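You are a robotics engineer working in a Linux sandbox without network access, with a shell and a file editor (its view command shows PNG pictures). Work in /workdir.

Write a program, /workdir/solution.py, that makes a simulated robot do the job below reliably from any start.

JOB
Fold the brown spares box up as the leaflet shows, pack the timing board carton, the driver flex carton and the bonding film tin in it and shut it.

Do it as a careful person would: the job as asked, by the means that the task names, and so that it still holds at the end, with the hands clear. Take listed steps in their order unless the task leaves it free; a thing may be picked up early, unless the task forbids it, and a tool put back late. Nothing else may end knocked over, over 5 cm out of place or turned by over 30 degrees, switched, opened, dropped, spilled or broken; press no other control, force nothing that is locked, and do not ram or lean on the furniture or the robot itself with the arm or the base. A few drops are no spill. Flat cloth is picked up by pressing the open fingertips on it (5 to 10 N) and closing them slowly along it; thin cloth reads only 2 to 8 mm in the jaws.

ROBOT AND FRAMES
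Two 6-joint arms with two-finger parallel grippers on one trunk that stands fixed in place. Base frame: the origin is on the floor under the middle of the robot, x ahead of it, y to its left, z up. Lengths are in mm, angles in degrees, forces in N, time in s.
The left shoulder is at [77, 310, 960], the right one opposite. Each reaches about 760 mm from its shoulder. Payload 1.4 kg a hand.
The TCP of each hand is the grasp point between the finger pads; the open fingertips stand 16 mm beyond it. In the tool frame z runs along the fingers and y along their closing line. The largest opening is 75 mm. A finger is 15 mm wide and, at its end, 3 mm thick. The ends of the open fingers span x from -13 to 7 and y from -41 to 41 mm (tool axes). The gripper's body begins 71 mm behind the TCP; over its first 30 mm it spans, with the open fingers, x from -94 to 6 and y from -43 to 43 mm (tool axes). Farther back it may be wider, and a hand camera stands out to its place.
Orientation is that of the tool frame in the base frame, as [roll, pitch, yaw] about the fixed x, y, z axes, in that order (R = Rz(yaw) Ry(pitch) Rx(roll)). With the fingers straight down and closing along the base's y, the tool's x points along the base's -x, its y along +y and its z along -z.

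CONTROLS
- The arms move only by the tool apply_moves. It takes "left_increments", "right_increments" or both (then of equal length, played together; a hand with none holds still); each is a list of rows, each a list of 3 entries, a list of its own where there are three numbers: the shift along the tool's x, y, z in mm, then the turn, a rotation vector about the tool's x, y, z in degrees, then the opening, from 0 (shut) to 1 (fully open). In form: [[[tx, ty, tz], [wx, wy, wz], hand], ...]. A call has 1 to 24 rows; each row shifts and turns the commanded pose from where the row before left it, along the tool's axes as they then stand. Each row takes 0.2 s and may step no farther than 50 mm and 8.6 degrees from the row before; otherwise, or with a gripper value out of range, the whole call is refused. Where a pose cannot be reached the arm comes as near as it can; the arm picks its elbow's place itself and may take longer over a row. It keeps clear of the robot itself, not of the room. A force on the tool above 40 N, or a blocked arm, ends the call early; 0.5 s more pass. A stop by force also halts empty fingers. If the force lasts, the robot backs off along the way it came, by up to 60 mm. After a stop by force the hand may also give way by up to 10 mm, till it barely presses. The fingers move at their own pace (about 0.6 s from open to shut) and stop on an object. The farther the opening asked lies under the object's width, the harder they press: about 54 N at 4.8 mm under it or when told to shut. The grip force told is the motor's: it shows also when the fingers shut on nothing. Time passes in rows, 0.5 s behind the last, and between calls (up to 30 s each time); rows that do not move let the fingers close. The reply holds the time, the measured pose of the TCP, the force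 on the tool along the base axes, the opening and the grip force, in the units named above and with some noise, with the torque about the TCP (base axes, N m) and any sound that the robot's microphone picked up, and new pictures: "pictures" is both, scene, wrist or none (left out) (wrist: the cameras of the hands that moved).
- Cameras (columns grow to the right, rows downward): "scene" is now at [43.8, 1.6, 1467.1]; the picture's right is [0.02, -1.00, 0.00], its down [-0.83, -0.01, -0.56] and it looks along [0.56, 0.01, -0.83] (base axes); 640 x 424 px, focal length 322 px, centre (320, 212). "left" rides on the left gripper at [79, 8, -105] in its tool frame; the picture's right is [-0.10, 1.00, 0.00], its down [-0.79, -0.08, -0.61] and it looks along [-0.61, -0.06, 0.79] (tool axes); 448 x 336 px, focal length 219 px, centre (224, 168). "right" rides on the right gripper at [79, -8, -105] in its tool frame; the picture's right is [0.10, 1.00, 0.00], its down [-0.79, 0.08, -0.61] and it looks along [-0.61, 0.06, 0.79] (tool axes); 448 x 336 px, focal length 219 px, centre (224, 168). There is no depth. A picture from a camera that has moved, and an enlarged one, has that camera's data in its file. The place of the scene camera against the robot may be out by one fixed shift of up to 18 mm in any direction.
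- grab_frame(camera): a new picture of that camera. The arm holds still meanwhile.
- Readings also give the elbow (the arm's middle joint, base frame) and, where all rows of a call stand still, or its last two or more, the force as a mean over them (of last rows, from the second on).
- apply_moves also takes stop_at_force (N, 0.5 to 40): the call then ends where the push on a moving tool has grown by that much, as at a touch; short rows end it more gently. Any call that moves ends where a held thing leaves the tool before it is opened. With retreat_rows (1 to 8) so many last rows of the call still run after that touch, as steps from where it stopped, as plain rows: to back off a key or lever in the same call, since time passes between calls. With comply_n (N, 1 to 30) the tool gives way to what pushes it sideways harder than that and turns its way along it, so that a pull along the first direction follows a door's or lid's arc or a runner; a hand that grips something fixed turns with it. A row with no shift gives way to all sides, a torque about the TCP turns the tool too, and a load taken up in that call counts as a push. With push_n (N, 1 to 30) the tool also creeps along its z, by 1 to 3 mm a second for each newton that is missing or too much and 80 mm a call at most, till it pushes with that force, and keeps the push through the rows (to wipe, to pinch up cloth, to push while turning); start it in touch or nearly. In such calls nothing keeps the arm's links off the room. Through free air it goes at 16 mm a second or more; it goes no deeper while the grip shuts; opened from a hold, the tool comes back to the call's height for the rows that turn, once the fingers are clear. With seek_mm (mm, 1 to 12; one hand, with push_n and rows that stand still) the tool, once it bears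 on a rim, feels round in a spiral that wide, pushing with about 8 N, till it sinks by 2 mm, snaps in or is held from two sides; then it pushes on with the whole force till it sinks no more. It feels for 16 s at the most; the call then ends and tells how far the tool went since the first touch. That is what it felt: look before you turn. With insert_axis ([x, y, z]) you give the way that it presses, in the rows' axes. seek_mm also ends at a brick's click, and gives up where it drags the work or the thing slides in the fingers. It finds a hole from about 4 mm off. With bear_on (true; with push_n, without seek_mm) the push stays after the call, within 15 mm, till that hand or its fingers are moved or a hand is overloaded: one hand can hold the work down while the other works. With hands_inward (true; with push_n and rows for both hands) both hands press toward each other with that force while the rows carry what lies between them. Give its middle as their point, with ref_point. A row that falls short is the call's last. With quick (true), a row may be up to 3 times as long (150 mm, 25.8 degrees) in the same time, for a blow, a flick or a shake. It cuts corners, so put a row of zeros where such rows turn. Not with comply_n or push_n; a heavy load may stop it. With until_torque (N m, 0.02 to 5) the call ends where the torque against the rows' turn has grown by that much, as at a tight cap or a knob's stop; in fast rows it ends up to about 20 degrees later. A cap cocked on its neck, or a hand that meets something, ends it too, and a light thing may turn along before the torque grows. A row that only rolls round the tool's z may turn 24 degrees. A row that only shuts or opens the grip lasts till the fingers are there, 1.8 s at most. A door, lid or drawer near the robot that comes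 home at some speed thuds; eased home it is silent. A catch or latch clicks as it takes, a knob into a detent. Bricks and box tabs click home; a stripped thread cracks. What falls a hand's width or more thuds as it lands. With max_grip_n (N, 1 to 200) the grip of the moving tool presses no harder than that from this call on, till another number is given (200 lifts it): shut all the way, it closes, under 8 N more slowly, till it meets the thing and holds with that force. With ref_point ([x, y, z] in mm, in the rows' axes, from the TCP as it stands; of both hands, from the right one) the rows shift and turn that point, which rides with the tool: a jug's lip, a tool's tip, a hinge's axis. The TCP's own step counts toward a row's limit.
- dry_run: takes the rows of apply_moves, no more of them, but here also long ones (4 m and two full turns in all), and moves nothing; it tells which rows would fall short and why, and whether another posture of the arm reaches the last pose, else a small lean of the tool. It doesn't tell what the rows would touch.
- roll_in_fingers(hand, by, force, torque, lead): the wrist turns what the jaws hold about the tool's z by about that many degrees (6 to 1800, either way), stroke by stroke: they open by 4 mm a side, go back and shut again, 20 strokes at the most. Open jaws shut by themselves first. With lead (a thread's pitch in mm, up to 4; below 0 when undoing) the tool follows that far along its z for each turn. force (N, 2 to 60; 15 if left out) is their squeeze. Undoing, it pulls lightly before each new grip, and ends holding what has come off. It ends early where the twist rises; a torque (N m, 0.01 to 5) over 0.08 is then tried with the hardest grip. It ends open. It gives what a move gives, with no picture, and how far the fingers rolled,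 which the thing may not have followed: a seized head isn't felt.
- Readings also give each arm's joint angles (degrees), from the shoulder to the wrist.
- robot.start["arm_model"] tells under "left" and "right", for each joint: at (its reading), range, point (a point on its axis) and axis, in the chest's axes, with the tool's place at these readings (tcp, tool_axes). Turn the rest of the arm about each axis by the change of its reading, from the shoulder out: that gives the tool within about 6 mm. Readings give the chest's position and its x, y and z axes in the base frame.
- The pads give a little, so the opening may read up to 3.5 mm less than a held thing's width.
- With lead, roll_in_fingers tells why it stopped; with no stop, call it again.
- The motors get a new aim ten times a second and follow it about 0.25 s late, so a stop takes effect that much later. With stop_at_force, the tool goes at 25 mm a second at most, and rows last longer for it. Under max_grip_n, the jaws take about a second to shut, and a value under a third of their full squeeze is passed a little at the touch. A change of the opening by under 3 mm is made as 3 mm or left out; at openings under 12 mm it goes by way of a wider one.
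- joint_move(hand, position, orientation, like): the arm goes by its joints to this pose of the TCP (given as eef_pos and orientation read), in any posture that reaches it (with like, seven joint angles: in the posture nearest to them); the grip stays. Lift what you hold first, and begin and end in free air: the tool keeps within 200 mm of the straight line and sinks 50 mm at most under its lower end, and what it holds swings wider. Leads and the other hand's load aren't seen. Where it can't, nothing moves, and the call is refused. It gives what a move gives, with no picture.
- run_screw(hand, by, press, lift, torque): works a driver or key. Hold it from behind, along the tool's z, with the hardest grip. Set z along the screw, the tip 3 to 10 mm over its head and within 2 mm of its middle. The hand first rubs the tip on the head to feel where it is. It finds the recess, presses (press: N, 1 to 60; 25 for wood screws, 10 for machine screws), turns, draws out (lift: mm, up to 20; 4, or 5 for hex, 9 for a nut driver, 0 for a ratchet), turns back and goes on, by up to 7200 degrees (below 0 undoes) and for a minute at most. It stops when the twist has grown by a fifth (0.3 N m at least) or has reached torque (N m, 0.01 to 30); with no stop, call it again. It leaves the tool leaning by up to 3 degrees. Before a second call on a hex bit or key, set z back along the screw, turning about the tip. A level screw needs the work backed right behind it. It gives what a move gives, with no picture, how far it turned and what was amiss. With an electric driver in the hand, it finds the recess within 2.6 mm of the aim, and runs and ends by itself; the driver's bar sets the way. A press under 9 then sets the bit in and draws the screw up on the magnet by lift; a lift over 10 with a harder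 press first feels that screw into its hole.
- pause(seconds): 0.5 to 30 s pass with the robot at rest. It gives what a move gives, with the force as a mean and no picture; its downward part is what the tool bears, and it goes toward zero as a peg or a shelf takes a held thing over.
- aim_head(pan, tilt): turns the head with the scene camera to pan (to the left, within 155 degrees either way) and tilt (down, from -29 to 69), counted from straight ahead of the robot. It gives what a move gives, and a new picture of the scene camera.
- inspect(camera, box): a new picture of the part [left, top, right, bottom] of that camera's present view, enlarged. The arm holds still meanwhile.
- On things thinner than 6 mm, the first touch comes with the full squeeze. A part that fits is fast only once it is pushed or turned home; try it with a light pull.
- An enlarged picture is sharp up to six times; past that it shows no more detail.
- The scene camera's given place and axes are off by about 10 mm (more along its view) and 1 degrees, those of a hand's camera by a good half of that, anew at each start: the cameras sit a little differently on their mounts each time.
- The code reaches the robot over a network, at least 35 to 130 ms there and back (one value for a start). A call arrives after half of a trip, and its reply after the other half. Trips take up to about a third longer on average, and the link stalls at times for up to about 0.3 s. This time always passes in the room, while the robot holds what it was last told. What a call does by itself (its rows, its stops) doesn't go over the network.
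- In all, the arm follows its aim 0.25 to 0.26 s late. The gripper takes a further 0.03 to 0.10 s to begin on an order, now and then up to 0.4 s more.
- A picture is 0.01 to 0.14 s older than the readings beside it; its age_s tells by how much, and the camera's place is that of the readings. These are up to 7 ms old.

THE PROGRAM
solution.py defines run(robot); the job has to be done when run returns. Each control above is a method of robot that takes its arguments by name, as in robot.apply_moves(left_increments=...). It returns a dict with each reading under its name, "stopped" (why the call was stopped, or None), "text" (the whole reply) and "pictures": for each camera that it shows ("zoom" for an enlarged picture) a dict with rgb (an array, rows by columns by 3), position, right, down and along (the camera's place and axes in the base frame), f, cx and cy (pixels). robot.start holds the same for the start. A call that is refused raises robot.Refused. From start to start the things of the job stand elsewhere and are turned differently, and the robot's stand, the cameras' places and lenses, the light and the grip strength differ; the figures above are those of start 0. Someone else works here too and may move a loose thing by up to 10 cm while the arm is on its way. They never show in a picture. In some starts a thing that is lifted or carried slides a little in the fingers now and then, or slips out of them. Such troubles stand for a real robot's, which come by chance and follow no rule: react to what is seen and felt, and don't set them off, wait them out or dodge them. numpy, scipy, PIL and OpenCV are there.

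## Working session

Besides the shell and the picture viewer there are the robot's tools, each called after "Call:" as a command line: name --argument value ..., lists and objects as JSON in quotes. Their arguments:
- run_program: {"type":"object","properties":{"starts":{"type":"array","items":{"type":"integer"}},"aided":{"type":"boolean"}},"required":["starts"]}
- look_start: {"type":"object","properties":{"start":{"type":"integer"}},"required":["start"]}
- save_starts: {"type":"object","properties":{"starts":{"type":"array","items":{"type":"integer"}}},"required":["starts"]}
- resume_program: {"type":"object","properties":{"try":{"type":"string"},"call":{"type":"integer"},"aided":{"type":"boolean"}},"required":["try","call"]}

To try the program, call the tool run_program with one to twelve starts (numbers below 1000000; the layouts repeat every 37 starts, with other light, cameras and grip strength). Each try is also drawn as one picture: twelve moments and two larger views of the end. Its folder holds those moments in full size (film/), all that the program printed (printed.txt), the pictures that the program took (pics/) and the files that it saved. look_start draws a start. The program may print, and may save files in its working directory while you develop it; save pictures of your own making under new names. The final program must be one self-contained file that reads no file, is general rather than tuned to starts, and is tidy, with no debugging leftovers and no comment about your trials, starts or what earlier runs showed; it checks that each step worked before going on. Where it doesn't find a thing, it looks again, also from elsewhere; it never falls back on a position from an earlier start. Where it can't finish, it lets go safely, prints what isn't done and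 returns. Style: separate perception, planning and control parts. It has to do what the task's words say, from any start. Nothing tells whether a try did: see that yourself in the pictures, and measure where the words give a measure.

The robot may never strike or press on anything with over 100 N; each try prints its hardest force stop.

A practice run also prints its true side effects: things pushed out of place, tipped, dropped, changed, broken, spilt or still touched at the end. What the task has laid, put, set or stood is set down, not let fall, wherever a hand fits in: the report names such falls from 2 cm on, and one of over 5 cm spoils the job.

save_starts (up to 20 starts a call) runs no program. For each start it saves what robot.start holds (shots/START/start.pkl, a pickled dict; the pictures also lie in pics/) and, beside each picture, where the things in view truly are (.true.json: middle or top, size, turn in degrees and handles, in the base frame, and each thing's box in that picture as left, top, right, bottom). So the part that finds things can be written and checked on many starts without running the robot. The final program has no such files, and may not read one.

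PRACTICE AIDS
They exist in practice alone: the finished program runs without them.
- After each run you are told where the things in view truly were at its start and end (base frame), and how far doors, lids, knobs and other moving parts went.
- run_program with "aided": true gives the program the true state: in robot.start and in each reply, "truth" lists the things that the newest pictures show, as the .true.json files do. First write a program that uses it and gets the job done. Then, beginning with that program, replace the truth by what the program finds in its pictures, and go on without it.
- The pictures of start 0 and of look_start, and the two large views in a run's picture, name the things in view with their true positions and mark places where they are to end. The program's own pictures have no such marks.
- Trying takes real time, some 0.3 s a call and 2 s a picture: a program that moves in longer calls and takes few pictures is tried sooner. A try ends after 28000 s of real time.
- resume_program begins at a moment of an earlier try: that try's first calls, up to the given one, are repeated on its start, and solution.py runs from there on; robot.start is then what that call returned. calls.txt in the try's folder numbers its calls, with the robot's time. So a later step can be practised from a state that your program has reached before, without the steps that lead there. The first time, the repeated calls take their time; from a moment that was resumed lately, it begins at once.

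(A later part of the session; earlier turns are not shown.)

```bash
cd /workdir; cat src2/plan.py
```

```text
from bench import *

# =============================================================================
# Planning: ways through free air
# =============================================================================

HAND_CORNERS = np.array([[x, y, z] for x, z, half in ((6, 16, 41), (-94, -71, 43), (92, -105, 21))
                         for y in (-half, half)])


def upright(heading):
    """The tool pointing straight down, with its x axis (the camera's side) along this level heading."""
    return np.column_stack([heading, np.cross(-Z, heading), -Z])


def leaning(heading, lean):
    """The tool with its camera towards this heading and its top leaning that way too."""
    return rot(np.cross(Z, heading), lean) @ upright(heading)


def tool_at(rotation, place, point=TIP):
    """The pose of the tool that is turned so and has this point of it at this place."""
    return frame(rotation, place - rotation @ point)


def raised(pose, height):
    return shift(Z * height) @ pose


def drawn_back(pose, distance):
    return pose @ shift(-Z * distance)


def parking_pose(side, table):
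    return frame(upright(-X), [260, -side * 440, table + 220])


def lookout_poses(side, table):
    """Poses from which a hand's camera sees its half of the table."""
    return [frame(upright(-X), [x, -side * y, table + 230]) for x, y in ((420, 380), (420, 160), (300, 250))]


def headroom(pose, obstacles):
    """How far the pose has to be raised for the hand to pass over the table and over what stands near it."""
    corners = apply(pose, HAND_CORNERS)
    near = np.linalg.norm(obstacles[:, None, :2] - corners[:, :2], axis=2).min(1) < 75
    floor = obstacles[near, 2].max(initial=obstacles[:, 2].min() + 46) + 20
    return max(0.0, floor - corners[:, 2].min())


def posture_above(arm, pose, height, near):
    """The joint angles for the pose, raised by as much of this height as the arm can reach."""
    for part, seed in product((1, 0.8, 0.6, 0.4, 0), (near, arm.chain.zero)):
        angles = arm.solve(raised(pose, part * height), seed)
        if angles is not None:
            return angles
    raise Trouble(f'the {arm.hand} hand cannot reach {pose[:3, 3].round()}')


def transit(arm, step, obstacles):
    """A path that rises over the obstacles, swings to above the step's pose and comes straight down to it."""
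    first, last = (posture_above(arm, pose, headroom(pose, obstacles), arm.goal.angles) for pose in (arm.aim, step.pose))
    path = arm.line([Step(arm.pose_at(first), push=NO_PUSH)], stride=25)
    swing = np.linspace(first, last, int(np.abs(last - first).max() / 6) + 2)
    heights = ndimage.maximum_filter1d([headroom(arm.pose_at(angles), obstacles) for angles in swing], 3)
    for angles, height in zip(swing[1:], heights[1:]):
        path.append(path[-1].towards(step, 1, posture_above(arm, arm.pose_at(angles), height, angles)))
    return path + arm.line([step], stride=25, last=path[-1])


def margins(arm, poses, opening=0.0):
    """How far the arm has stayed from its joints' limits, from being stretched and from the trunk, up to each pose."""
    found, angles = np.full(len(poses), -np.inf), arm.chain.zero
    for k, pose in enumerate(poses):
        angles = arm.solve(pose, angles, opening)
        if angles is None:
            break
        found[k] = min((angles - arm.chain.low).min(), (arm.chain.high - angles).min(), angles[2] - 30,
                       arm.chain.trunk_margin(angles, opening))
    return np.minimum.accumulate(found)


def ease(arm, poses, opening=0.0):
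    return margins(arm, poses, opening)[-1]


def survey_poses(arm, side, box, count=12):
    """Varied poses from which the hand's camera sees the flat blank, ordered so that the ways are short."""
    chance = np.random.default_rng(0)
    farthest = apply(box, RIM)[:, 0].max() - 60
    postures = []
    for _ in range(800):
        rotation = (rot(Z, side * chance.uniform(-60, 100)) @ rot(X, chance.uniform(-35, 35))
                    @ rot(Y, chance.uniform(-25, 30)) @ upright(-X))
        spot = apply(box, [chance.uniform(-70, 70), chance.uniform(-80, 60), 0])
        pose = tool_at(rotation, spot - rotation @ [-0.4, 0, 0.92] * chance.uniform(180, 250), arm.camera[:3, 3])
        corners = apply(pose, HAND_CORNERS)
        if corners[:, 2].min() > box[2, 3] + 75 and 190 < corners[:, 0].min() and corners[:, 0].max() < farthest:
            if ease(arm, [pose], FULL_OPENING) > 6:
                postures.append(arm.solve(pose, arm.chain.zero))
        if len(postures) == 5 * count:
            break
    if len(postures) < count:
        raise Trouble(f'the blank lies out of reach of the {arm.hand} hand')
    postures = np.array(postures)
    scaled = postures / postures.std(0)
    chosen = [0]
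    while len(chosen) < count:
        chosen.append(np.linalg.norm(scaled[:, None] - scaled[chosen], axis=2).min(1).argmax())
    ordered = [arm.goal.angles]
    while chosen:
        nearest = min(chosen, key=lambda k: np.abs(postures[k] - ordered[-1]).max())
        chosen.remove(nearest)
        ordered.append(postures[nearest])
    return [arm.pose_at(angles) for angles in ordered[1:]]


# =============================================================================
# Planning: where the box stands for each part of the job, and its ways there
# =============================================================================

STATIONS = {'sides': [(370, 0, -90)],                                       # x, y and yaw; the best first
            'front': [(420, -20, -55), (420, -35, -44), (420, -50, -34)],
            'lid': [(478, -105, 22)],
            'shut': [(420, -60, 0)]}
DRAG_SPOTS = [(68, -149), (110, -98), (110, 92), (105, 168), (105, 208), (54, 264)]    # near corners of panels


def kept_from_leaflet(box, folds, room):
    return shift(X * min(0.0, room.short_of_leaflet(np.vstack(panel_corners(box, folds))).min() - 10)) @ box


def station(name, folds, room, table):
    """The box's pose in which the arms best reach what they have to, as far as the table allows."""
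    for x, y, yaw in STATIONS[name]:
        box = kept_from_leaflet(level(max(x, room.edge + 150) if name == 'front' else x, y, table, yaw), folds, room)
        if box[0, 3] > x - 12:
            break
    return box


def sliding_way(box, goal, folds, room):
    """The poses through which the box slides to the goal."""
    return [box] + [kept_from_leaflet(between(box, goal, part), folds, room) for part in np.linspace(0, 1, 9)[1:]]


def stroke_way(box, goal, room, share=1.0):
    """The poses of the flat blank in one stroke towards the goal."""
    middle = apply(box, BLANK_MIDDLE)
    offset = apply(goal, BLANK_MIDDLE) - middle
    offset *= 120 / max(length(offset), 120)
    turn = np.clip(wrap(yaw_of(goal) - yaw_of(box)), -50, 50)
    poses = [shift(offset * part) @ turn_about(middle, Z, turn * part) @ box for part in np.linspace(0, share, 7)]
    return [box] + [kept_from_leaflet(pose, FLAT, room) for pose in poses[1:]]


def drag_stroke(arms, boxes, room):
    """For each hand, the fingertip's poses that slide the blank through the box poses; None if there are none."""
    tracks = [np.array([apply(box, [side * x, y, CARD]) for box in boxes]) for x, y in DRAG_SPOTS for side in SIDES]
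    choices = {LEFT: [], RIGHT: []}
    for (side, arm), track in product(arms.items(), tracks):
        if track[:, 0].min() > max(room.edge + 20, 260) and (side * track[:, 1]).max() < 40:
            towards_foot = (arm.chain.points[0] - track.mean(0)) * [1, 1, 0]
            poses = [tool_at(leaning(towards_foot / length(towards_foot), 20), place) for place in track]
            margin = min(ease(arm, poses), ease(arm, [shift(-20 * X - 7 * Z) @ pose for pose in poses]))
            if margin > 3 and room.short_of_leaflet(track).min() > 80:
                choices[side].append((min(margin, 15), track, poses))
    best, stroke = 0, None
    for (left_margin, left_track, left_poses), (right_margin, right_track, right_poses) in product(*choices.values()):
        gap = (left_track - right_track)[:, 1].min()
        score = min(gap, 220) + 3 * min(left_margin, right_margin)
        if gap > 140 and score > best:
            best, stroke = score, {LEFT: left_poses, RIGHT: right_poses}
    return stroke


class Footprint:
    """The part of the table that the box sweeps over in the course of the job."""

    CELL = 4.0
    ORIGIN = np.array([0.0, -700.0])

    def __init__(self, box, folds, room):
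        table, boxes = box[2, 3], [box]
        sides, front = (station(name, FLAT, room, table) for name in ('sides', 'front'))
        lid, shut = (station(name, TRAY, room, table) for name in ('lid', 'shut'))
        if folds['side', LEFT] < 45:
            for _ in range(5):
                boxes += stroke_way(boxes[-1], sides, room)
        if folds['front'] < 80:
            boxes += sliding_way(boxes[-1], front, FLAT, room)
        sweep = [(each, folds) for each in boxes]
        for first, last in ((boxes[-1], lid), (lid, front), (front, shut)):
            sweep += [(each, TRAY) for each in sliding_way(first, last, TRAY, room)]
        shapes = [(corners[:, :2] - self.ORIGIN) / self.CELL for each in sweep for corners in panel_corners(*each)]
        self.distances = ndimage.distance_transform_edt(filled((350, 250), shapes) == 0) * self.CELL

    def distance(self, points):
        return sample(self.distances, (points[..., :2] - self.ORIGIN) / self.CELL, 0.0)


# =============================================================================
# Planning: the fingers on the box
# =============================================================================

OUTER, INNER = 1, -1


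def crease_frame(name, along=0.0):
    """A frame on the table under this place of a panel's crease: x towards the panel's free edge, z up."""
    panel = PANELS[name]
    outward = np.cross(Z, panel.axis)
    return frame(np.column_stack([outward, -panel.axis, Z]), panel.crease * [1, 1, 0] + along * np.abs(panel.axis))


class Jaws:
    """Steps for jaws that close across a crease. Places and pushes are given along the crease frame's x and z."""

    def __init__(self, crease, facing, lean=0):
        self.crease, self.facing, self.lean = crease, facing, lean
        self.outward = crease[:3, 0]

    def fingertip(self, finger, width):
        return TIP + finger * self.facing * Y * width / 2 + X * 6 * np.sign(self.lean)

    def step(self, finger, x, z, tilt, width, push=(0, 0), opening=None):
        """This finger's tip at a place, with the top of the tool tilted inward."""
        point = self.fingertip(finger, width)
        rotation = rot(Y, -tilt) @ leaning(self.facing * Y, self.lean)
        return Step(self.crease @ tool_at(rotation, np.array([x, 0, z]), point), width if opening is None else opening,
                    self.crease[:3, :3] @ [push[0], 0, push[1]], point)

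    def fingers(self):
        """The makers of steps for the outer finger, for the middle between the fingers and for the inner finger."""
        return [partial(self.step, finger) for finger in (OUTER, 0, INNER)]

    def place(self, pose):
        """Where the middle between the fingertips is when the tool has this pose."""
        return apply(inverse(self.crease) @ pose, self.fingertip(0, 0))[::2]


def fingertip_on(box, side, x, y, z, lean):
    """The shut fingers of this side's hand on a place of its half of the box, their top leaning outward."""
    return box @ tool_at(rot(Y, side * lean) @ upright(-Y), np.array([side * x, y, z]))


def side_wall_grip(side):
    return tool_at(upright(-Y), np.array([side * 86.5, 10, CARD + 8]))


def front_wall_grip(x):
    return tool_at(upright(-X), np.array([x, -65.6, 9]))


def box_under(pose, grip, table):
    """The level pose of the box that a hand in this pose holds with this grip."""
    yaw = yaw_of(pose @ inverse(grip))
    return level(*(pose[:3, 3] - rot(Z, yaw) @ grip[:3, 3])[:2], table, yaw)


def tipped(box, angle):
    """The box tipped forward over the foot of its front wall."""
    return box @ turn_about(np.array([0, -70.35, 0]), X, angle)


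def pinch(panel, tip, along, camera, lean, opening, push):
    """The jaws on both faces of a panel. The tip's place and the ways of fingers and camera are those on the flat blank."""
    rotation = np.column_stack([camera, np.cross(along, camera), along]) @ rot(Y, -lean)
    return Step(panel @ tool_at(rotation, np.array(tip) + Z * CARD / 2), opening, panel[:3, 2] * push, TIP)


def ear_pinch(box, ear, angle, opening=0, back=0, push=0, lean=15, radius=36, offset=0):
    name, side = ear
    end = 1 if name == 'back ear' else -1
    panel = box @ panel_poses({**FLAT, ('side', side): 93, ear: angle})[ear]
    tip = [side * (110.7 + back), end * (65.8 + radius), offset]
    return pinch(panel, tip, -side * X, -end * Y, lean, opening, push)


def ear_reach(box, ear, rest, angle, lean, back=0):
    """The open jaws round an ear that rests at a smaller angle than the one to which they are turned."""
    return ear_pinch(box, ear, angle, 46, back, lean=lean, radius=30, offset=-35 * np.tan(np.radians(angle - rest)))


def ear_sweep(arm, box, ear, rest):
    """The angle and the lean at which the hand takes an ear, and the greatest angle to which it can turn it."""
    starts = sorted(product(np.arange(rest, rest + 51, 4), range(15, 41, 5)), key=lambda start: 2 * start[0] + start[1])
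    start = next((each for each in starts if ease(arm, [ear_reach(box, ear, rest, *each).pose], 46) > 5), None)
    ends = np.arange(80, 161, 5)
    end = ends[margins(arm, [ear_pinch(box, ear, angle).pose for angle in ends], 20) > 2].max(initial=0)
    if start is None or end < 125:
        raise Trouble('the ear lies out of reach')
    return *start, end


def wing_pinch(box, side, slope, angle, opening=0, back=0):
    panel = box @ panel_poses({**FLAT, 'back': slope, ('wing', side): angle})['wing', side]
    return pinch(panel, [side * 108, 210 + back, 0], -Y, -side * X, -5, opening, 0)


def flap_pinch(box, slope, angle, opening=0, back=0):
    panel = box @ panel_poses({**FLAT, 'back': slope, 'flap': angle})['flap']
    return pinch(panel, [-20, 258.8 + back, 0], -Y, -X, 15, opening, 0)


def lid_pinch(box, slope, bend=0, opening=0, back=0, push=0):
    """The jaws on the lid from beyond its flap. They push as if at the top of the back wall, to spare the lid's crease."""
    poses = panel_poses({**FLAT, 'back': slope, 'lid': bend})
    wall = box @ poses['back']
    pose = pinch(box @ poses['lid'], [-20, 219.8 + back, 0], -Y, -X, 15, opening, 0).pose
    return Step(pose, opening, wall[:3, 2] * push, apply(inverse(pose) @ wall, [0, 113.8, CARD / 2]))


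def counter_hold(box, grip, slope, lift):
    """The hand on the front wall, holding the box down against this lift on the lid."""
    inset = lift * (70 + 138 * cos(slope)) / 4 / max(lift, 5)
    return Step(box @ grip, push=-Z * 4 * min(lift, 5), point=apply(inverse(grip), grip[:3, 3] + [0, inset, -16]))


def lid_spot(slope, bend):
    """The place on the outside of the lid at which a finger pushes it, along x and z of the back crease's frame."""
    face = CARD / 2 * direction(slope + bend - 90)
    return [0, CARD / 2] + 44.8 * direction(slope) + 55 * direction(slope + bend) + face


def lid_push(jaws, slope, bend, rake, push=0, offset=(0, 0), opening=0):
    """A finger on the outside of the lid, with the tool raked by this much from the level."""
    return jaws.step(INNER, *lid_spot(slope, bend) + offset, rake - 90, opening, push * direction(slope + bend + 90))


def lid_straddle(jaws, bend, on_lid, on_wall):
    """One finger behind the upright back wall and the other on the lid, pushing with these forces."""
    span = lid_spot(90, bend) - [CARD / 2, 37]
    rake = np.degrees(np.arctan2(-span[0], span[1]))
    step = jaws.step(INNER, *lid_spot(90, bend), rake - 90, length(span), on_lid * direction(180 + bend) - [on_wall, 0])
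    step.point = jaws.fingertip((on_wall - on_lid) / (on_wall + on_lid) if on_wall else INNER, length(span))
    return step


def flap_spot(bend, angle):
    """The place on the outside of the flap at which a finger pushes it, along x and z of the front crease's frame."""
    y, z = 128 * direction(90 + bend) + 25 * direction(90 + bend + angle) + CARD / 2 * direction(bend + angle)
    return np.array([-138 - y, 44.8 + CARD / 2 + z])


def shoehorn(jaws, place, push=0):
    """One steep finger for the flap to slide on. With the other finger outside the front wall, it ends inside that wall."""
    return jaws.step(INNER, *place, -28, 21, (-push, 0))


# =============================================================================
# Planning: picking and placing the items
# =============================================================================

class Grasp:
    """A way for a hand to hold an item."""

    PLAY = 14.0     # of the open jaws round the item

    def __init__(self, side, item, yaw, lean):
        self.side, self.item, self.lean = side, item, lean
        self.pose = tool_at(leaning(rot(Z, yaw) @ X, lean), Z * (4 + 6 * sin(lean)))
        self.width = item.size[0 if yaw % 180 == 90 else 1]

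    def step(self, place, height=0.0, opening=0.0, push=0.0):
        return Step(raised(place, height) @ self.pose, opening, -Z * push, TIP)

    def clearance(self, place, obstacles):
        """How far the open hand, round the item in this place, stays from the obstacles."""
        x, y, z = apply(inverse(place @ self.pose), obstacles).T
        depth, y = TIP[2] - z, np.abs(y)
        face = (self.width + self.PLAY) / 2 + np.interp(depth, (0, 28, 80), (2.5, 5.5, 24))
        finger = np.max([-depth, x - 6.5, 0.77 * (-5.5 - 0.84 * depth - x), y - face], axis=0)
        palm = np.max([87 - depth, x - 6.5, -94 - x, y - 45], axis=0)
        camera = np.max([105 - depth, x - 95, -x, y - 24], axis=0)
        return np.min([finger, palm, camera])


def carrying_way(item, first, last, box, obstacles):
    """The poses of an item on a way as low as may be, from above one place to above another, round the box's lid."""
    start, end = (apply(inverse(box), pose[:3, 3]) for pose in (first, last))
    places = [first, last]
    if abs(end[0]) < 86 and abs(start[0]) > 170 and start[1] > end[1]:
        places.insert(1, shift(box[:3, 0] * (np.sign(start[0]) * 170 - end[0])) @ last)
    way = [first] + [between(one, other, part) for one, other in zip(places, places[1:])
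                     for part in np.linspace(0, 1, steps_between(one, other, 12, 5) + 1)[1:]]
    tops = [obstacles[np.linalg.norm(obstacles[:, :2] - pose[:2, 3], axis=1) < item.radius + 15, 2]
            .max(initial=box[2, 3] + 10) for pose in way]
    return [raised(pose, top + 10 - pose[2, 3]) for pose, top in zip(way, ndimage.maximum_filter1d(tops, 5))]


def choose_grasp(arms, item, place, targets, box, obstacles):
    """The grasp with which a hand best takes the item from its place to one of the targets, and that target."""
    options = []
    for side, yaw, lean in product(SIDES, range(0, 360, item.symmetry), (0, 15)):
        grasp = Grasp(side, item, yaw, lean)
        at_place = grasp.clearance(place, obstacles)
        for rank, target in enumerate(targets):
            clearance = min(at_place, grasp.clearance(target, obstacles))
            distance = length((place[:3, 3] - arms[side].chain.points[0])[:2])
            if clearance > 0:
                options.append((min(clearance, 9) - apart(place, target)[1] / 60 - lean / 15 - distance / 100 - rank / 99,
                                grasp, target))
    for _, grasp, target in sorted(options, key=lambda option: -option[0]):
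        arm = arms[grasp.side]
        if all(ease(arm, [pose @ grasp.pose], FULL_OPENING) > 5 for pose in (place, target)):
            way = [raised(place, 50), *carrying_way(item, place, target, box, obstacles)[::2], target]
            if ease(arm, [pose @ grasp.pose for pose in way], FULL_OPENING) > 3:
                return grasp, target
    raise Trouble(f'there is no way to take the {item.name} where it has to go')


def free_places(item, place, others, footprint, room):
    """Poses for the item on the table, out of the box's way and clear of the other items; the nearest first."""
    spots = cuboid(np.arange(300, 540, 20), np.arange(-420, 421, 20), (place[2, 3],))
    free = ((footprint.distance(spots) > item.radius + 45) & (spots[:, 0] > room.edge + item.radius + 35)
            & (room.short_of_leaflet(spots) > 130))
    for other, pose in others.items():
        free &= np.linalg.norm(spots - pose[:3, 3], axis=1) > item.radius + other.radius + 35
    nearest = sorted(spots[free], key=lambda spot: length(spot - place[:3, 3]))[:8]
    return [frame(place[:3, :3], spot) for spot in nearest]
```

```bash
cd /workdir; sed -n 322,406p src2/job.py; cat src2/bench.py; cat src2/see.py
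```

```text
    rig.move(RIGHT, *[inner(10 - width / 5, 73, width / 20 - 8, width, (-3, 0)) for width in np.linspace(0, 54, 9)[1:]], stride=8)
    rig.move(RIGHT, inner(-8, 75, -3, 54, (-7, 0)), stride=8)
    for step in (inner(-20, 69, 0, 54, (-7, -5)), inner(-31, 55, -5, 54, (-5, -9)), inner(-33, 49, -15, 54, (-4, -9))):
        rig.move(RIGHT, step, stride=6)


def catch_front(hands):
    """Straddles a front wall that has been rolled before and has sprung open."""
    rig, jaws = hands.rig, front_jaws(hands)
    outer = jaws.fingers()[0]
    hands.go({RIGHT: outer(58, 33, -35, 75)})
    rig.move(LEFT, Step(hands.bench.box @ raised(hands.grip, -8), push=4 * jaws.outward - 20 * Z))
    rig.move(RIGHT, outer(25, 33, -35, 75, (-4, 0)), outer(2, 33, -35, 75, (-6, 0)), stride=8)
    hands.follow_holder()
    outer = front_jaws(hands).fingers()[0]
    rig.move(RIGHT, *[outer(2, 34, -35, width, (-6, 0)) for width in (65, 55, 45)])


def latch_front(hands):
    """Squeezes the rolled wall and presses on its top; tells whether its tabs were heard to click."""
    rig, arm, jaws = hands.rig, hands.arms[RIGHT], front_jaws(hands)
    _, middle, inner = jaws.fingers()
    rig.move(RIGHT, inner(-33, 49, -15, 40, (-3, -9), 26), Step(), max_grip_n=4)
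    rig.move(RIGHT, inner(-32, 44, -15, 38, (-3, -12), 20), stride=3)
    rig.move(RIGHT, inner(-24, 32, -8, 28, (-2, -6), 10), stride=4)
    clicks = rig.clicks
    for _ in range(3):
        squeeze_front(hands, middle)
        if hands.holder:
            hands.leave_wall()
        x = jaws.place(arm.pose)[0]
        top = fingertip_on(hands.bench.box, LEFT, 62, -69 - x, CARD + 46, 22)
        rig.move(LEFT, Step(drawn_back(top, 25), 0), stride=15)
        rig.move(LEFT, Step(drawn_back(top, 8)))
        rig.settle(LEFT)
        rig.move(LEFT, Step(raised(top, -2)), Step(push=13 * (top[:3, 2] - Z)), Step(), stride=3)
        rig.move(RIGHT, middle(x, 15, 0, 0), middle(x, 15, 0, 30), Step(), Step())
        hands.let_up(LEFT, top, 12)
        if rig.clicks > clicks:
            break
    rig.move_both({LEFT: [Step(drawn_back(top, 70))], RIGHT: [middle(x, 70, 0, 30)]})
    return rig.clicks > clicks


def squeeze_front(hands, middle):
    rig = hands.rig
    for _ in range(3):
        rig.move(RIGHT, middle(-6, 20, 0, 0, (-2, 0), 14), stride=5, max_grip_n=15)
        rig.move(RIGHT, middle(-5, 15, 0, 0, opening=14), stride=5)
        rig.move(RIGHT, Step(opening=0), max_grip_n=40)
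        rig.move(RIGHT, Step(), Step())
        if hands.arms[RIGHT].width < FRONT_WALL + 1.3:
            break
        rig.move(RIGHT, Step(opening=22))
    rig.move(RIGHT, middle(-5, 15, 0, 0, (0, -5)), max_grip_n=12)
    rig.check_grip(RIGHT, FRONT_WALL, 'the rolled wall')


# =============================================================================
# The job: folding the lid
# =============================================================================

WINGS = [('wing', RIGHT), ('wing', LEFT)]


def fold_lid(hands):
    """The right hand holds the front wall; the left raises the back wall and folds the lid's wings and flap in."""
    bench = hands.bench
    make_way(hands)
    hands.take_wall(RIGHT, front_wall_grip(-30), FRONT_WALL, 60)
    hands.carry('lid')
    if bench.folds['back'] < 30:
        raise_back(hands)
    for wing in WINGS:
        if bench.folds[wing] < 72:
            fold_wing(hands, wing[1])
    if bench.folds['flap'] < 38:
        fold_flap(hands)
    hands.park(LEFT)
    hands.carry('front', 'back')
    hands.leave_wall()
    hands.look('back', 'flap', *WINGS)
    if bench.folds['back'] < 25 or bench.folds['flap'] < 38 or min(bench.folds[wing] for wing in WINGS) < 72:
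        raise Trouble('the lid has sprung back too far')

from ctl import *

# =============================================================================
# What is known of the things on the table
# =============================================================================

BENCH_HEIGHT = 740.0    # a first guess; the blank's size in the pictures corrects it


class Bench:
    def __init__(self, rig):
        self.rig = rig
        self.box = level(400, 0, BENCH_HEIGHT, 0)
        self.folds = dict(FLAT)
        self.items = {}             # the pose of each item when it was last seen
        self.room = None
        self.last_card = None       # where the card's colour was when the box was last found

    @property
    def table(self):
        return self.box[2, 3]

    def obstacles(self, but=None):
        """Points on the edges of the box and of the items."""
        return np.vstack([panel_edges(self.box, self.folds)]
                         + [apply(pose, item.points) for item, pose in self.items.items() if item is not but])

    def find_blank(self):
        """Finds the flat blank and, from it, the table's plane. Turns the head if need be."""
        for pan in (None, 0, 25, -25):
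            if pan is not None:
                self.rig.turn_head(pan, 58)
            self.rig.head_error = np.eye(4)
            view = self.rig.scene_view()
            seen = search_box(view, self.box, FLAT, range(0, 360, 3))
            for each in (view, self.rig.close_view(apply(seen, RIM), 30)):
                camera, _, fitting = locate_camera(each, seen, (8, 5, 3, 2, 2))
                seen = each.pose @ inverse(camera) @ seen
            if fitting > 0.4 * len(RIM):
                self.box = level(*seen[:3, 3], yaw_of(seen))
                self.rig.head_error = self.box @ inverse(seen)
                return
        raise Trouble('the flat box is nowhere to be seen')

    def take_bearings(self):
        """Ties the frame to the arms' true feet, and finds the free part of the table."""
        feet = [apply(arm.mount, arm.chain.points[0]) - arm.chain.points[0] for arm in self.rig.arms.values()]
        correction = shift(-np.mean(feet, axis=0))
        self.rig.shift_world(correction)
        self.box = correction @ self.box
        self.room = Room(self.rig.head, self.table)

    def find_box(self, *free, turn=60):
        """Finds the box, turned by this much at most, and measures the free creases."""
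        view = self.rig.scene_view()
        box, folds = self.box, self.folds
        for _ in range(2 if free else 1):
            folds = search_folds(view, box, folds, free)
            box = search_box(view, box, folds, range(-turn, turn + 1, 3))
        close = self.rig.close_view(np.vstack(panel_corners(box, folds)), 35)
        box, folds, share = locate_box(close, box, folds, free)
        if share < 0.45:
            raise Trouble('the box does not look as it should')
        self.box, self.folds, self.last_card = box, folds, view.card

    def box_has_moved(self):
        """Whether card shows, near the box, where there was none."""
        view = self.rig.scene_view()
        near = ndimage.distance_transform_edt(view.silhouette(self.box, self.folds) == 0)
        new = ndimage.distance_transform_edt(self.last_card == 0) > 2.5
        return (view.card * (new & (near > 2.5) & (near < 40))).sum() > 60

    def resting_place(self, place):
        """The place, at the height of the table or of the box's floor, whichever lies there."""
        inside = (np.abs(apply(inverse(self.box), place)[:2]) < PANELS['base'].outline.max(0)).all()
        return np.r_[place[:2], self.table + CARD * inside]

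    def find_item(self, item):
        """Finds the item with the scene camera, among the places that have its colour."""
        for place in item_candidates(self.rig.head, item, self.table):
            near = self.resting_place(place)
            if self.spot_item(self.rig.close_view(near[None], 85), item, near):
                return True
        return False

    def spot_item(self, view, item, near):
        pose = locate_item(view, item, near)
        if pose is not None:
            self.items[item] = pose
        return pose is not None

    def is_packed(self, item):
        """Whether the item, when last seen, lay in its place in the box."""
        offsets = [apart(self.items[item], berth) for berth in item.berths(self.box)]
        return any(distance < 10 and (item.round or turn < 12) for distance, turn in offsets)
from blank import *

# =============================================================================
# Perception
# =============================================================================

CARD_HUE = -54


def log_colours(rgb):
    """Each pixel's log red/green and log blue/green."""
    logs = np.log(cv2.GaussianBlur(np.float32(rgb), (0, 0), 0.8) + 8)
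    return logs[..., ::2] - logs[..., 1:2]


def colour_cast(picture):
    """The colour that grey has for this camera."""
    rgb = np.asarray(picture['rgb'])
    return np.median(log_colours(rgb)[rgb[..., 1] > np.percentile(rgb[..., 1], 30)], axis=0)


def sample(image, pixels, outside=np.nan):
    return ndimage.map_coordinates(image, [pixels[..., 1], pixels[..., 0]], order=1, cval=outside)


class View:
    """A picture with its camera."""

    def __init__(self, picture, cast=0.0):
        self.rgb = np.asarray(picture['rgb'])
        self.focal = picture['f']
        self.centre = np.array([picture['cx'], picture['cy']]) - 0.5
        self.pose = frame(orthonormal(picture['right'], picture['down'], picture['along']), picture['position'])
        self.colours = log_colours(self.rgb) - cast
        self.brown = cv2.GaussianBlur(np.float32(self.rgb[..., 0]) - self.rgb[..., 2], (0, 0), 0.7)
        self.card = np.float32(self.tint(CARD_HUE, 0.8) > 0.15)
        self.hidden = np.zeros_like(self.card)

    def hide(self, solids, margin):
        """Marks what these convex solids, given by their corners, may cover."""
        mask = filled(self.card.shape, [self.project(corners) for corners in solids])
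        self.hidden = cv2.dilate(mask, np.ones((2 * margin + 1,) * 2))

    def tint(self, hue, strictness=1.2):
        """How strongly each pixel has this hue."""
        along, across = self.colours @ direction(hue), self.colours @ direction(hue + 90)
        return np.float32(along - strictness * np.abs(across))

    def project(self, points, camera=None):
        seen = apply(inverse(self.pose if camera is None else camera), points)
        return self.centre + self.focal * seen[..., :2] / np.maximum(seen[..., 2:], 1)

    def plan(self, image, xs, ys, height, outside=0.0):
        """The image as seen from straight above, on a level plane."""
        x, y = np.meshgrid(xs, ys, indexing='ij')
        pixels = np.float32(self.project(np.stack([x, y, np.full_like(x, height)], -1)))
        return cv2.remap(image, pixels[..., 0], pixels[..., 1], cv2.INTER_LINEAR, borderValue=outside)

    def behind(self, points, height):
        """The places of a level plane that these points hide."""
        eye = self.pose[:3, 3]
        return eye + (points - eye) * (height - eye[2]) / (points[:, 2:] - eye[2])

    def silhouette(self, box, folds):
        return filled(self.rgb.shape[:2], [self.project(corners) for corners in panel_corners(box, folds)])


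def filled(shape, point_sets):
    """A mask with the convex hulls of the point sets, given as columns and rows."""
    mask = np.zeros(shape, np.uint8)
    for points in point_sets:
        cv2.fillConvexPoly(mask, cv2.convexHull(np.int32(np.round(points * 16))), 1, shift=4)
    return np.float32(mask)


def search_box(view, guess, folds, turns):
    """The box's pose, turned from the guess by one of these angles, that covers the most of the card's colour."""
    cell, reach, height = 5.0, 380.0, guess[2, 3]
    xs, ys = np.arange(-200, 1100, cell), np.arange(-900, 900, cell)
    card = view.plan((view.card - 0.3) * (1 - view.hidden), xs, ys, height)
    size = int(2 * reach / cell) + 1
    best = (-np.inf, None)
    for turn in turns:
        pose = guess @ frame(rot(Z, turn))
        shadows = [view.behind(corners, height) - pose[:3, 3] for corners in panel_corners(pose, folds)]
        shape = filled((size, size), [(shadow[:, 1::-1] + reach) / cell for shadow in shadows])
        cover = cv2.matchTemplate(card, shape, cv2.TM_CCORR)
        row, column = np.unravel_index(cover.argmax(), cover.shape)
        if cover.max() > best[0]:
            best = (cover.max(), frame(pose[:3, :3], [xs[row] + reach, ys[column] + reach, height]))
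    return best[1]


def search_folds(view, box, folds, free):
    """The angles of the free creases with which the box covers the most of the card's colour."""
    gain = (view.card - 0.5) * (1 - view.hidden)
    degree = 0.3 * (view.focal / length(box[:3, 3] - view.pose[:3, 3])) ** 2

    def merit(trial):
        return (view.silhouette(box, trial) * gain).sum() - degree * sum(abs(trial[name] - folds[name]) for name in free)

    best = folds
    if 'back' in free and 'lid' in free:
        best = max([best] + [{**best, 'back': back, 'lid': lid} for back, lid in product(range(0, 91, 10), repeat=2)],
                   key=merit)
    for name in free:
        angles = np.arange(best[name] % 6 - 18, 125 if name == 'flap' else 102, 6)
        best = max(({**best, name: angle} for angle in angles), key=merit)
    return best


def across(pixels, further):
    """Unit vectors square to the ways from some pixels to others."""
    ways = further - pixels
    return np.c_[ways[:, 1], -ways[:, 0]] / (np.linalg.norm(ways, axis=1)[:, None] + 1e-9)


def card_ends(view, pixels, normals, reach):
    """Where the card ends in the picture, within reach of each pixel along its normal; and which ends were found."""
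    offsets = np.arange(-reach - 1, reach + 1.01, 0.5)
    profiles = sample(view.brown, pixels[:, None] + offsets[None, :, None] * normals[:, None])
    drops = np.nan_to_num(profiles[:, :-4] - profiles[:, 4:])
    peak = np.clip(drops.argmax(1), 1, drops.shape[1] - 2)
    before, at, after = (drops[np.arange(len(peak)), peak + k] for k in (-1, 0, 1))
    fine = np.clip(0.5 * (before - after) / np.minimum(before - 2 * at + after, -1e-6), -1, 1)
    ends = pixels + (offsets[peak + 2] + 0.5 * fine)[:, None] * normals
    found = np.isfinite(profiles).all(1) & (at > 8) & (at >= before) & (at >= after)
    return ends, found & (sample(view.hidden, ends, 1) < 0.1)


def fit_ends(pixels_for, ends, normals, damping, reach):
    """The change that brings a model's pixels onto the card's ends, its information matrix, and how many then fit."""
    def misses(change):
        return ((pixels_for(change) - ends) * normals).sum(1)

    change = np.zeros(len(damping))
    for turn in range(8):
        miss = misses(change)
        if turn % 4 == 0:
            slopes = np.array([(misses(change + step) - miss) / 1e-3 for step in np.eye(len(change)) * 1e-3]).T
        weights = 1 / (1 + (miss / max(0.3, 0.5 * reach * 0.7 ** turn)) ** 2) ** 2
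        information = slopes.T @ (slopes * weights[:, None]) + np.diag(damping) * (0.001 if reach < 7 else 0.03)
        change -= np.linalg.solve(information, slopes.T @ (weights * miss))
    return change, information, np.abs(misses(change))


def locate_camera(view, box, reaches=(30, 20, 12, 8, 5, 3, 2, 2)):
    """The true pose of the camera from the flat blank in its picture, its covariance, and how many points fit."""
    camera = inverse(box) @ view.pose
    for reach in reaches:
        pixels = view.project(RIM, camera)
        normals = across(pixels, view.project(RIM + RIM_TANGENTS, camera))
        normals *= np.sign((normals * (view.project(RIM + RIM_NORMALS, camera) - pixels)).sum(1))[:, None]
        ends, found = card_ends(view, pixels, normals, reach)
        found &= ~(RIM_SLITS & (reach > 3))
        if found.sum() < 15:
            return view.pose, None, 0
        twist, information, misses = fit_ends(lambda change: view.project(RIM[found], camera @ nudge(change)),
                                              ends[found], normals[found], [1, 1, 1, 9, 9, 9], reach)
        camera = camera @ nudge(twist)
    return box @ camera, np.linalg.inv(information), int((misses < 1).sum())


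def fit_box(view, box, folds, free, reaches):
    """The box's pose and the free creases' angles that fit its outline to the picture; and the share that fits."""
    def changed(change):
        return box @ level(*change[:2], 0, change[2]), {**folds, **{
            name: folds[name] + angle for name, angle in zip(free, change[3:])}}

    for reach in reaches:
        mask = view.silhouette(box, folds)
        pixels = view.project(panel_edges(box, folds))
        normals = across(pixels, view.project(panel_edges(box, folds, 1.0)))
        normals *= np.where(sample(mask, pixels + 4 * normals, 1) < 0.5, 1, -1)[:, None]
        outer = (sample(mask, pixels + 1.4 * normals, 1) < 0.5) & (sample(mask, pixels + 6 * normals, 1) < 0.5)
        outer &= sample(view.hidden, pixels, 1) < 0.1
        ends, found = card_ends(view, pixels, normals, reach)
        found &= outer
        if found.sum() < 15:
            return box, folds, 0.0
        change, _, misses = fit_ends(lambda change: view.project(panel_edges(*changed(change))[found]),
                                     ends[found], normals[found], [1, 1, 4] + [300] * len(free), reach)
        box, folds = changed(change)
    return box, folds, float((misses < 1.5).sum() / outer.sum())


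def locate_box(view, box, folds, free):
    """As fit_box, from a rough pose and with no good guess of the free creases' angles."""
    box, folds, _ = fit_box(view, box, search_folds(view, box, folds, free), (), (16, 12, 8, 5))
    return fit_box(view, box, search_folds(view, box, folds, free), free, (8, 5, 3, 2, 2))


def item_candidates(view, item, table, count=3):
    """The places on the table where the picture has the most of the item's colour."""
    xs, ys = np.arange(170.0, 720, 4), np.arange(-560.0, 560, 4)
    tint = np.maximum(view.plan(view.tint(item.hue), xs, ys, table + Item.HEIGHT / 2), 0) ** 2
    blobs = ndimage.gaussian_filter(tint, 4) - ndimage.gaussian_filter(tint, 12)
    rows, columns = np.nonzero(blobs == ndimage.maximum_filter(blobs, 21))
    order = np.argsort(-blobs[rows, columns])[:count]
    return [np.array([xs[rows[k]], ys[columns[k]], table]) for k in order]


def locate_item(view, item, near):
    """The pose of the item, if the picture shows it near this place and at its height."""
    around = filled(view.card.shape, [view.project(near + item.points * [1, 1, 0] * (1 + 45 / item.size.min()) @ turn)
                                      for turn in (rot(Z, yaw) for yaw in range(0, 180, 20))])
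    labels, count = ndimage.label(ndimage.binary_opening((view.tint(item.hue) > 0.22) & (around > 0)))
    if count == 0:
        return None
    sizes = np.bincount(labels.ravel())[1:]
    rows, columns = np.nonzero(np.r_[False, sizes > 0.1 * sizes.max()][labels])
    ways = direction(np.arange(0, 360, 7.5))
    extents = (np.c_[columns, rows] @ ways).max(0)
    scale = view.focal / length(near - view.pose[:3, 3])

    def misses(place):
        pixels = view.project(apply(level(*place[:2], near[2], place[2]), item.points))
        return ((pixels @ ways).max(0) - extents) / scale - place[3]

    fits = [least_squares(misses, [*near[:2], yaw, 0], loss='soft_l1', max_nfev=30)
            for yaw in ([0] if item.round else [0, 45, 90, 135])]
    fit = min(fits, key=lambda each: each.cost)
    misfit = np.sqrt(np.mean((fit.fun + fit.x[3]) ** 2))
    return level(*fit.x[:2], near[2], fit.x[2]) if misfit < 8 else None


class Room:
    """The free part of the table: between its near edge and the foot of the leaflet."""

    def __init__(self, view, table):
        xs, ys = np.arange(150.0, 1000, 4), np.arange(-400.0, 400, 4)
        white = view.plan(np.log(np.float32(view.rgb.min(2)) + 8), xs, ys, table)
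        bare = (view.plan(view.card + view.hidden, xs, ys, table, 1) < 0.3) & ((xs > 350) & (xs < 600))[:, None]
        white -= np.median(white[bare])
        gap = (np.percentile(white, 60, axis=1) < -0.5) & (xs < 350)
        self.edge = xs[gap].max(initial=xs[0]) + 8
        paper = (white > 0.55 * np.percentile(white[xs > 600], 92)) & (xs > 540)[:, None]
        paper &= view.plan(view.hidden, xs, ys, table, 1) < 0.1
        labels, _ = ndimage.label(ndimage.binary_closing(ndimage.binary_opening(paper), iterations=2))
        rows, columns = np.nonzero(labels == 1 + np.bincount(labels.ravel(), minlength=2)[1:].argmax())
        if len(rows) < 400:
            raise Trouble('the leaflet is not to be seen')
        sheet = filled(paper.shape, [np.c_[columns, rows]])
        sheet[-1] = 1
        self.leaflet = np.c_[ndimage.minimum_filter1d(xs[sheet.argmax(0)], 15), ys]

    def short_of_leaflet(self, points):
        """How far each of these points lies in front of the leaflet."""
        return np.interp(points[..., 1], self.leaflet[:, 1], self.leaflet[:, 0]) - points[..., 0]
```

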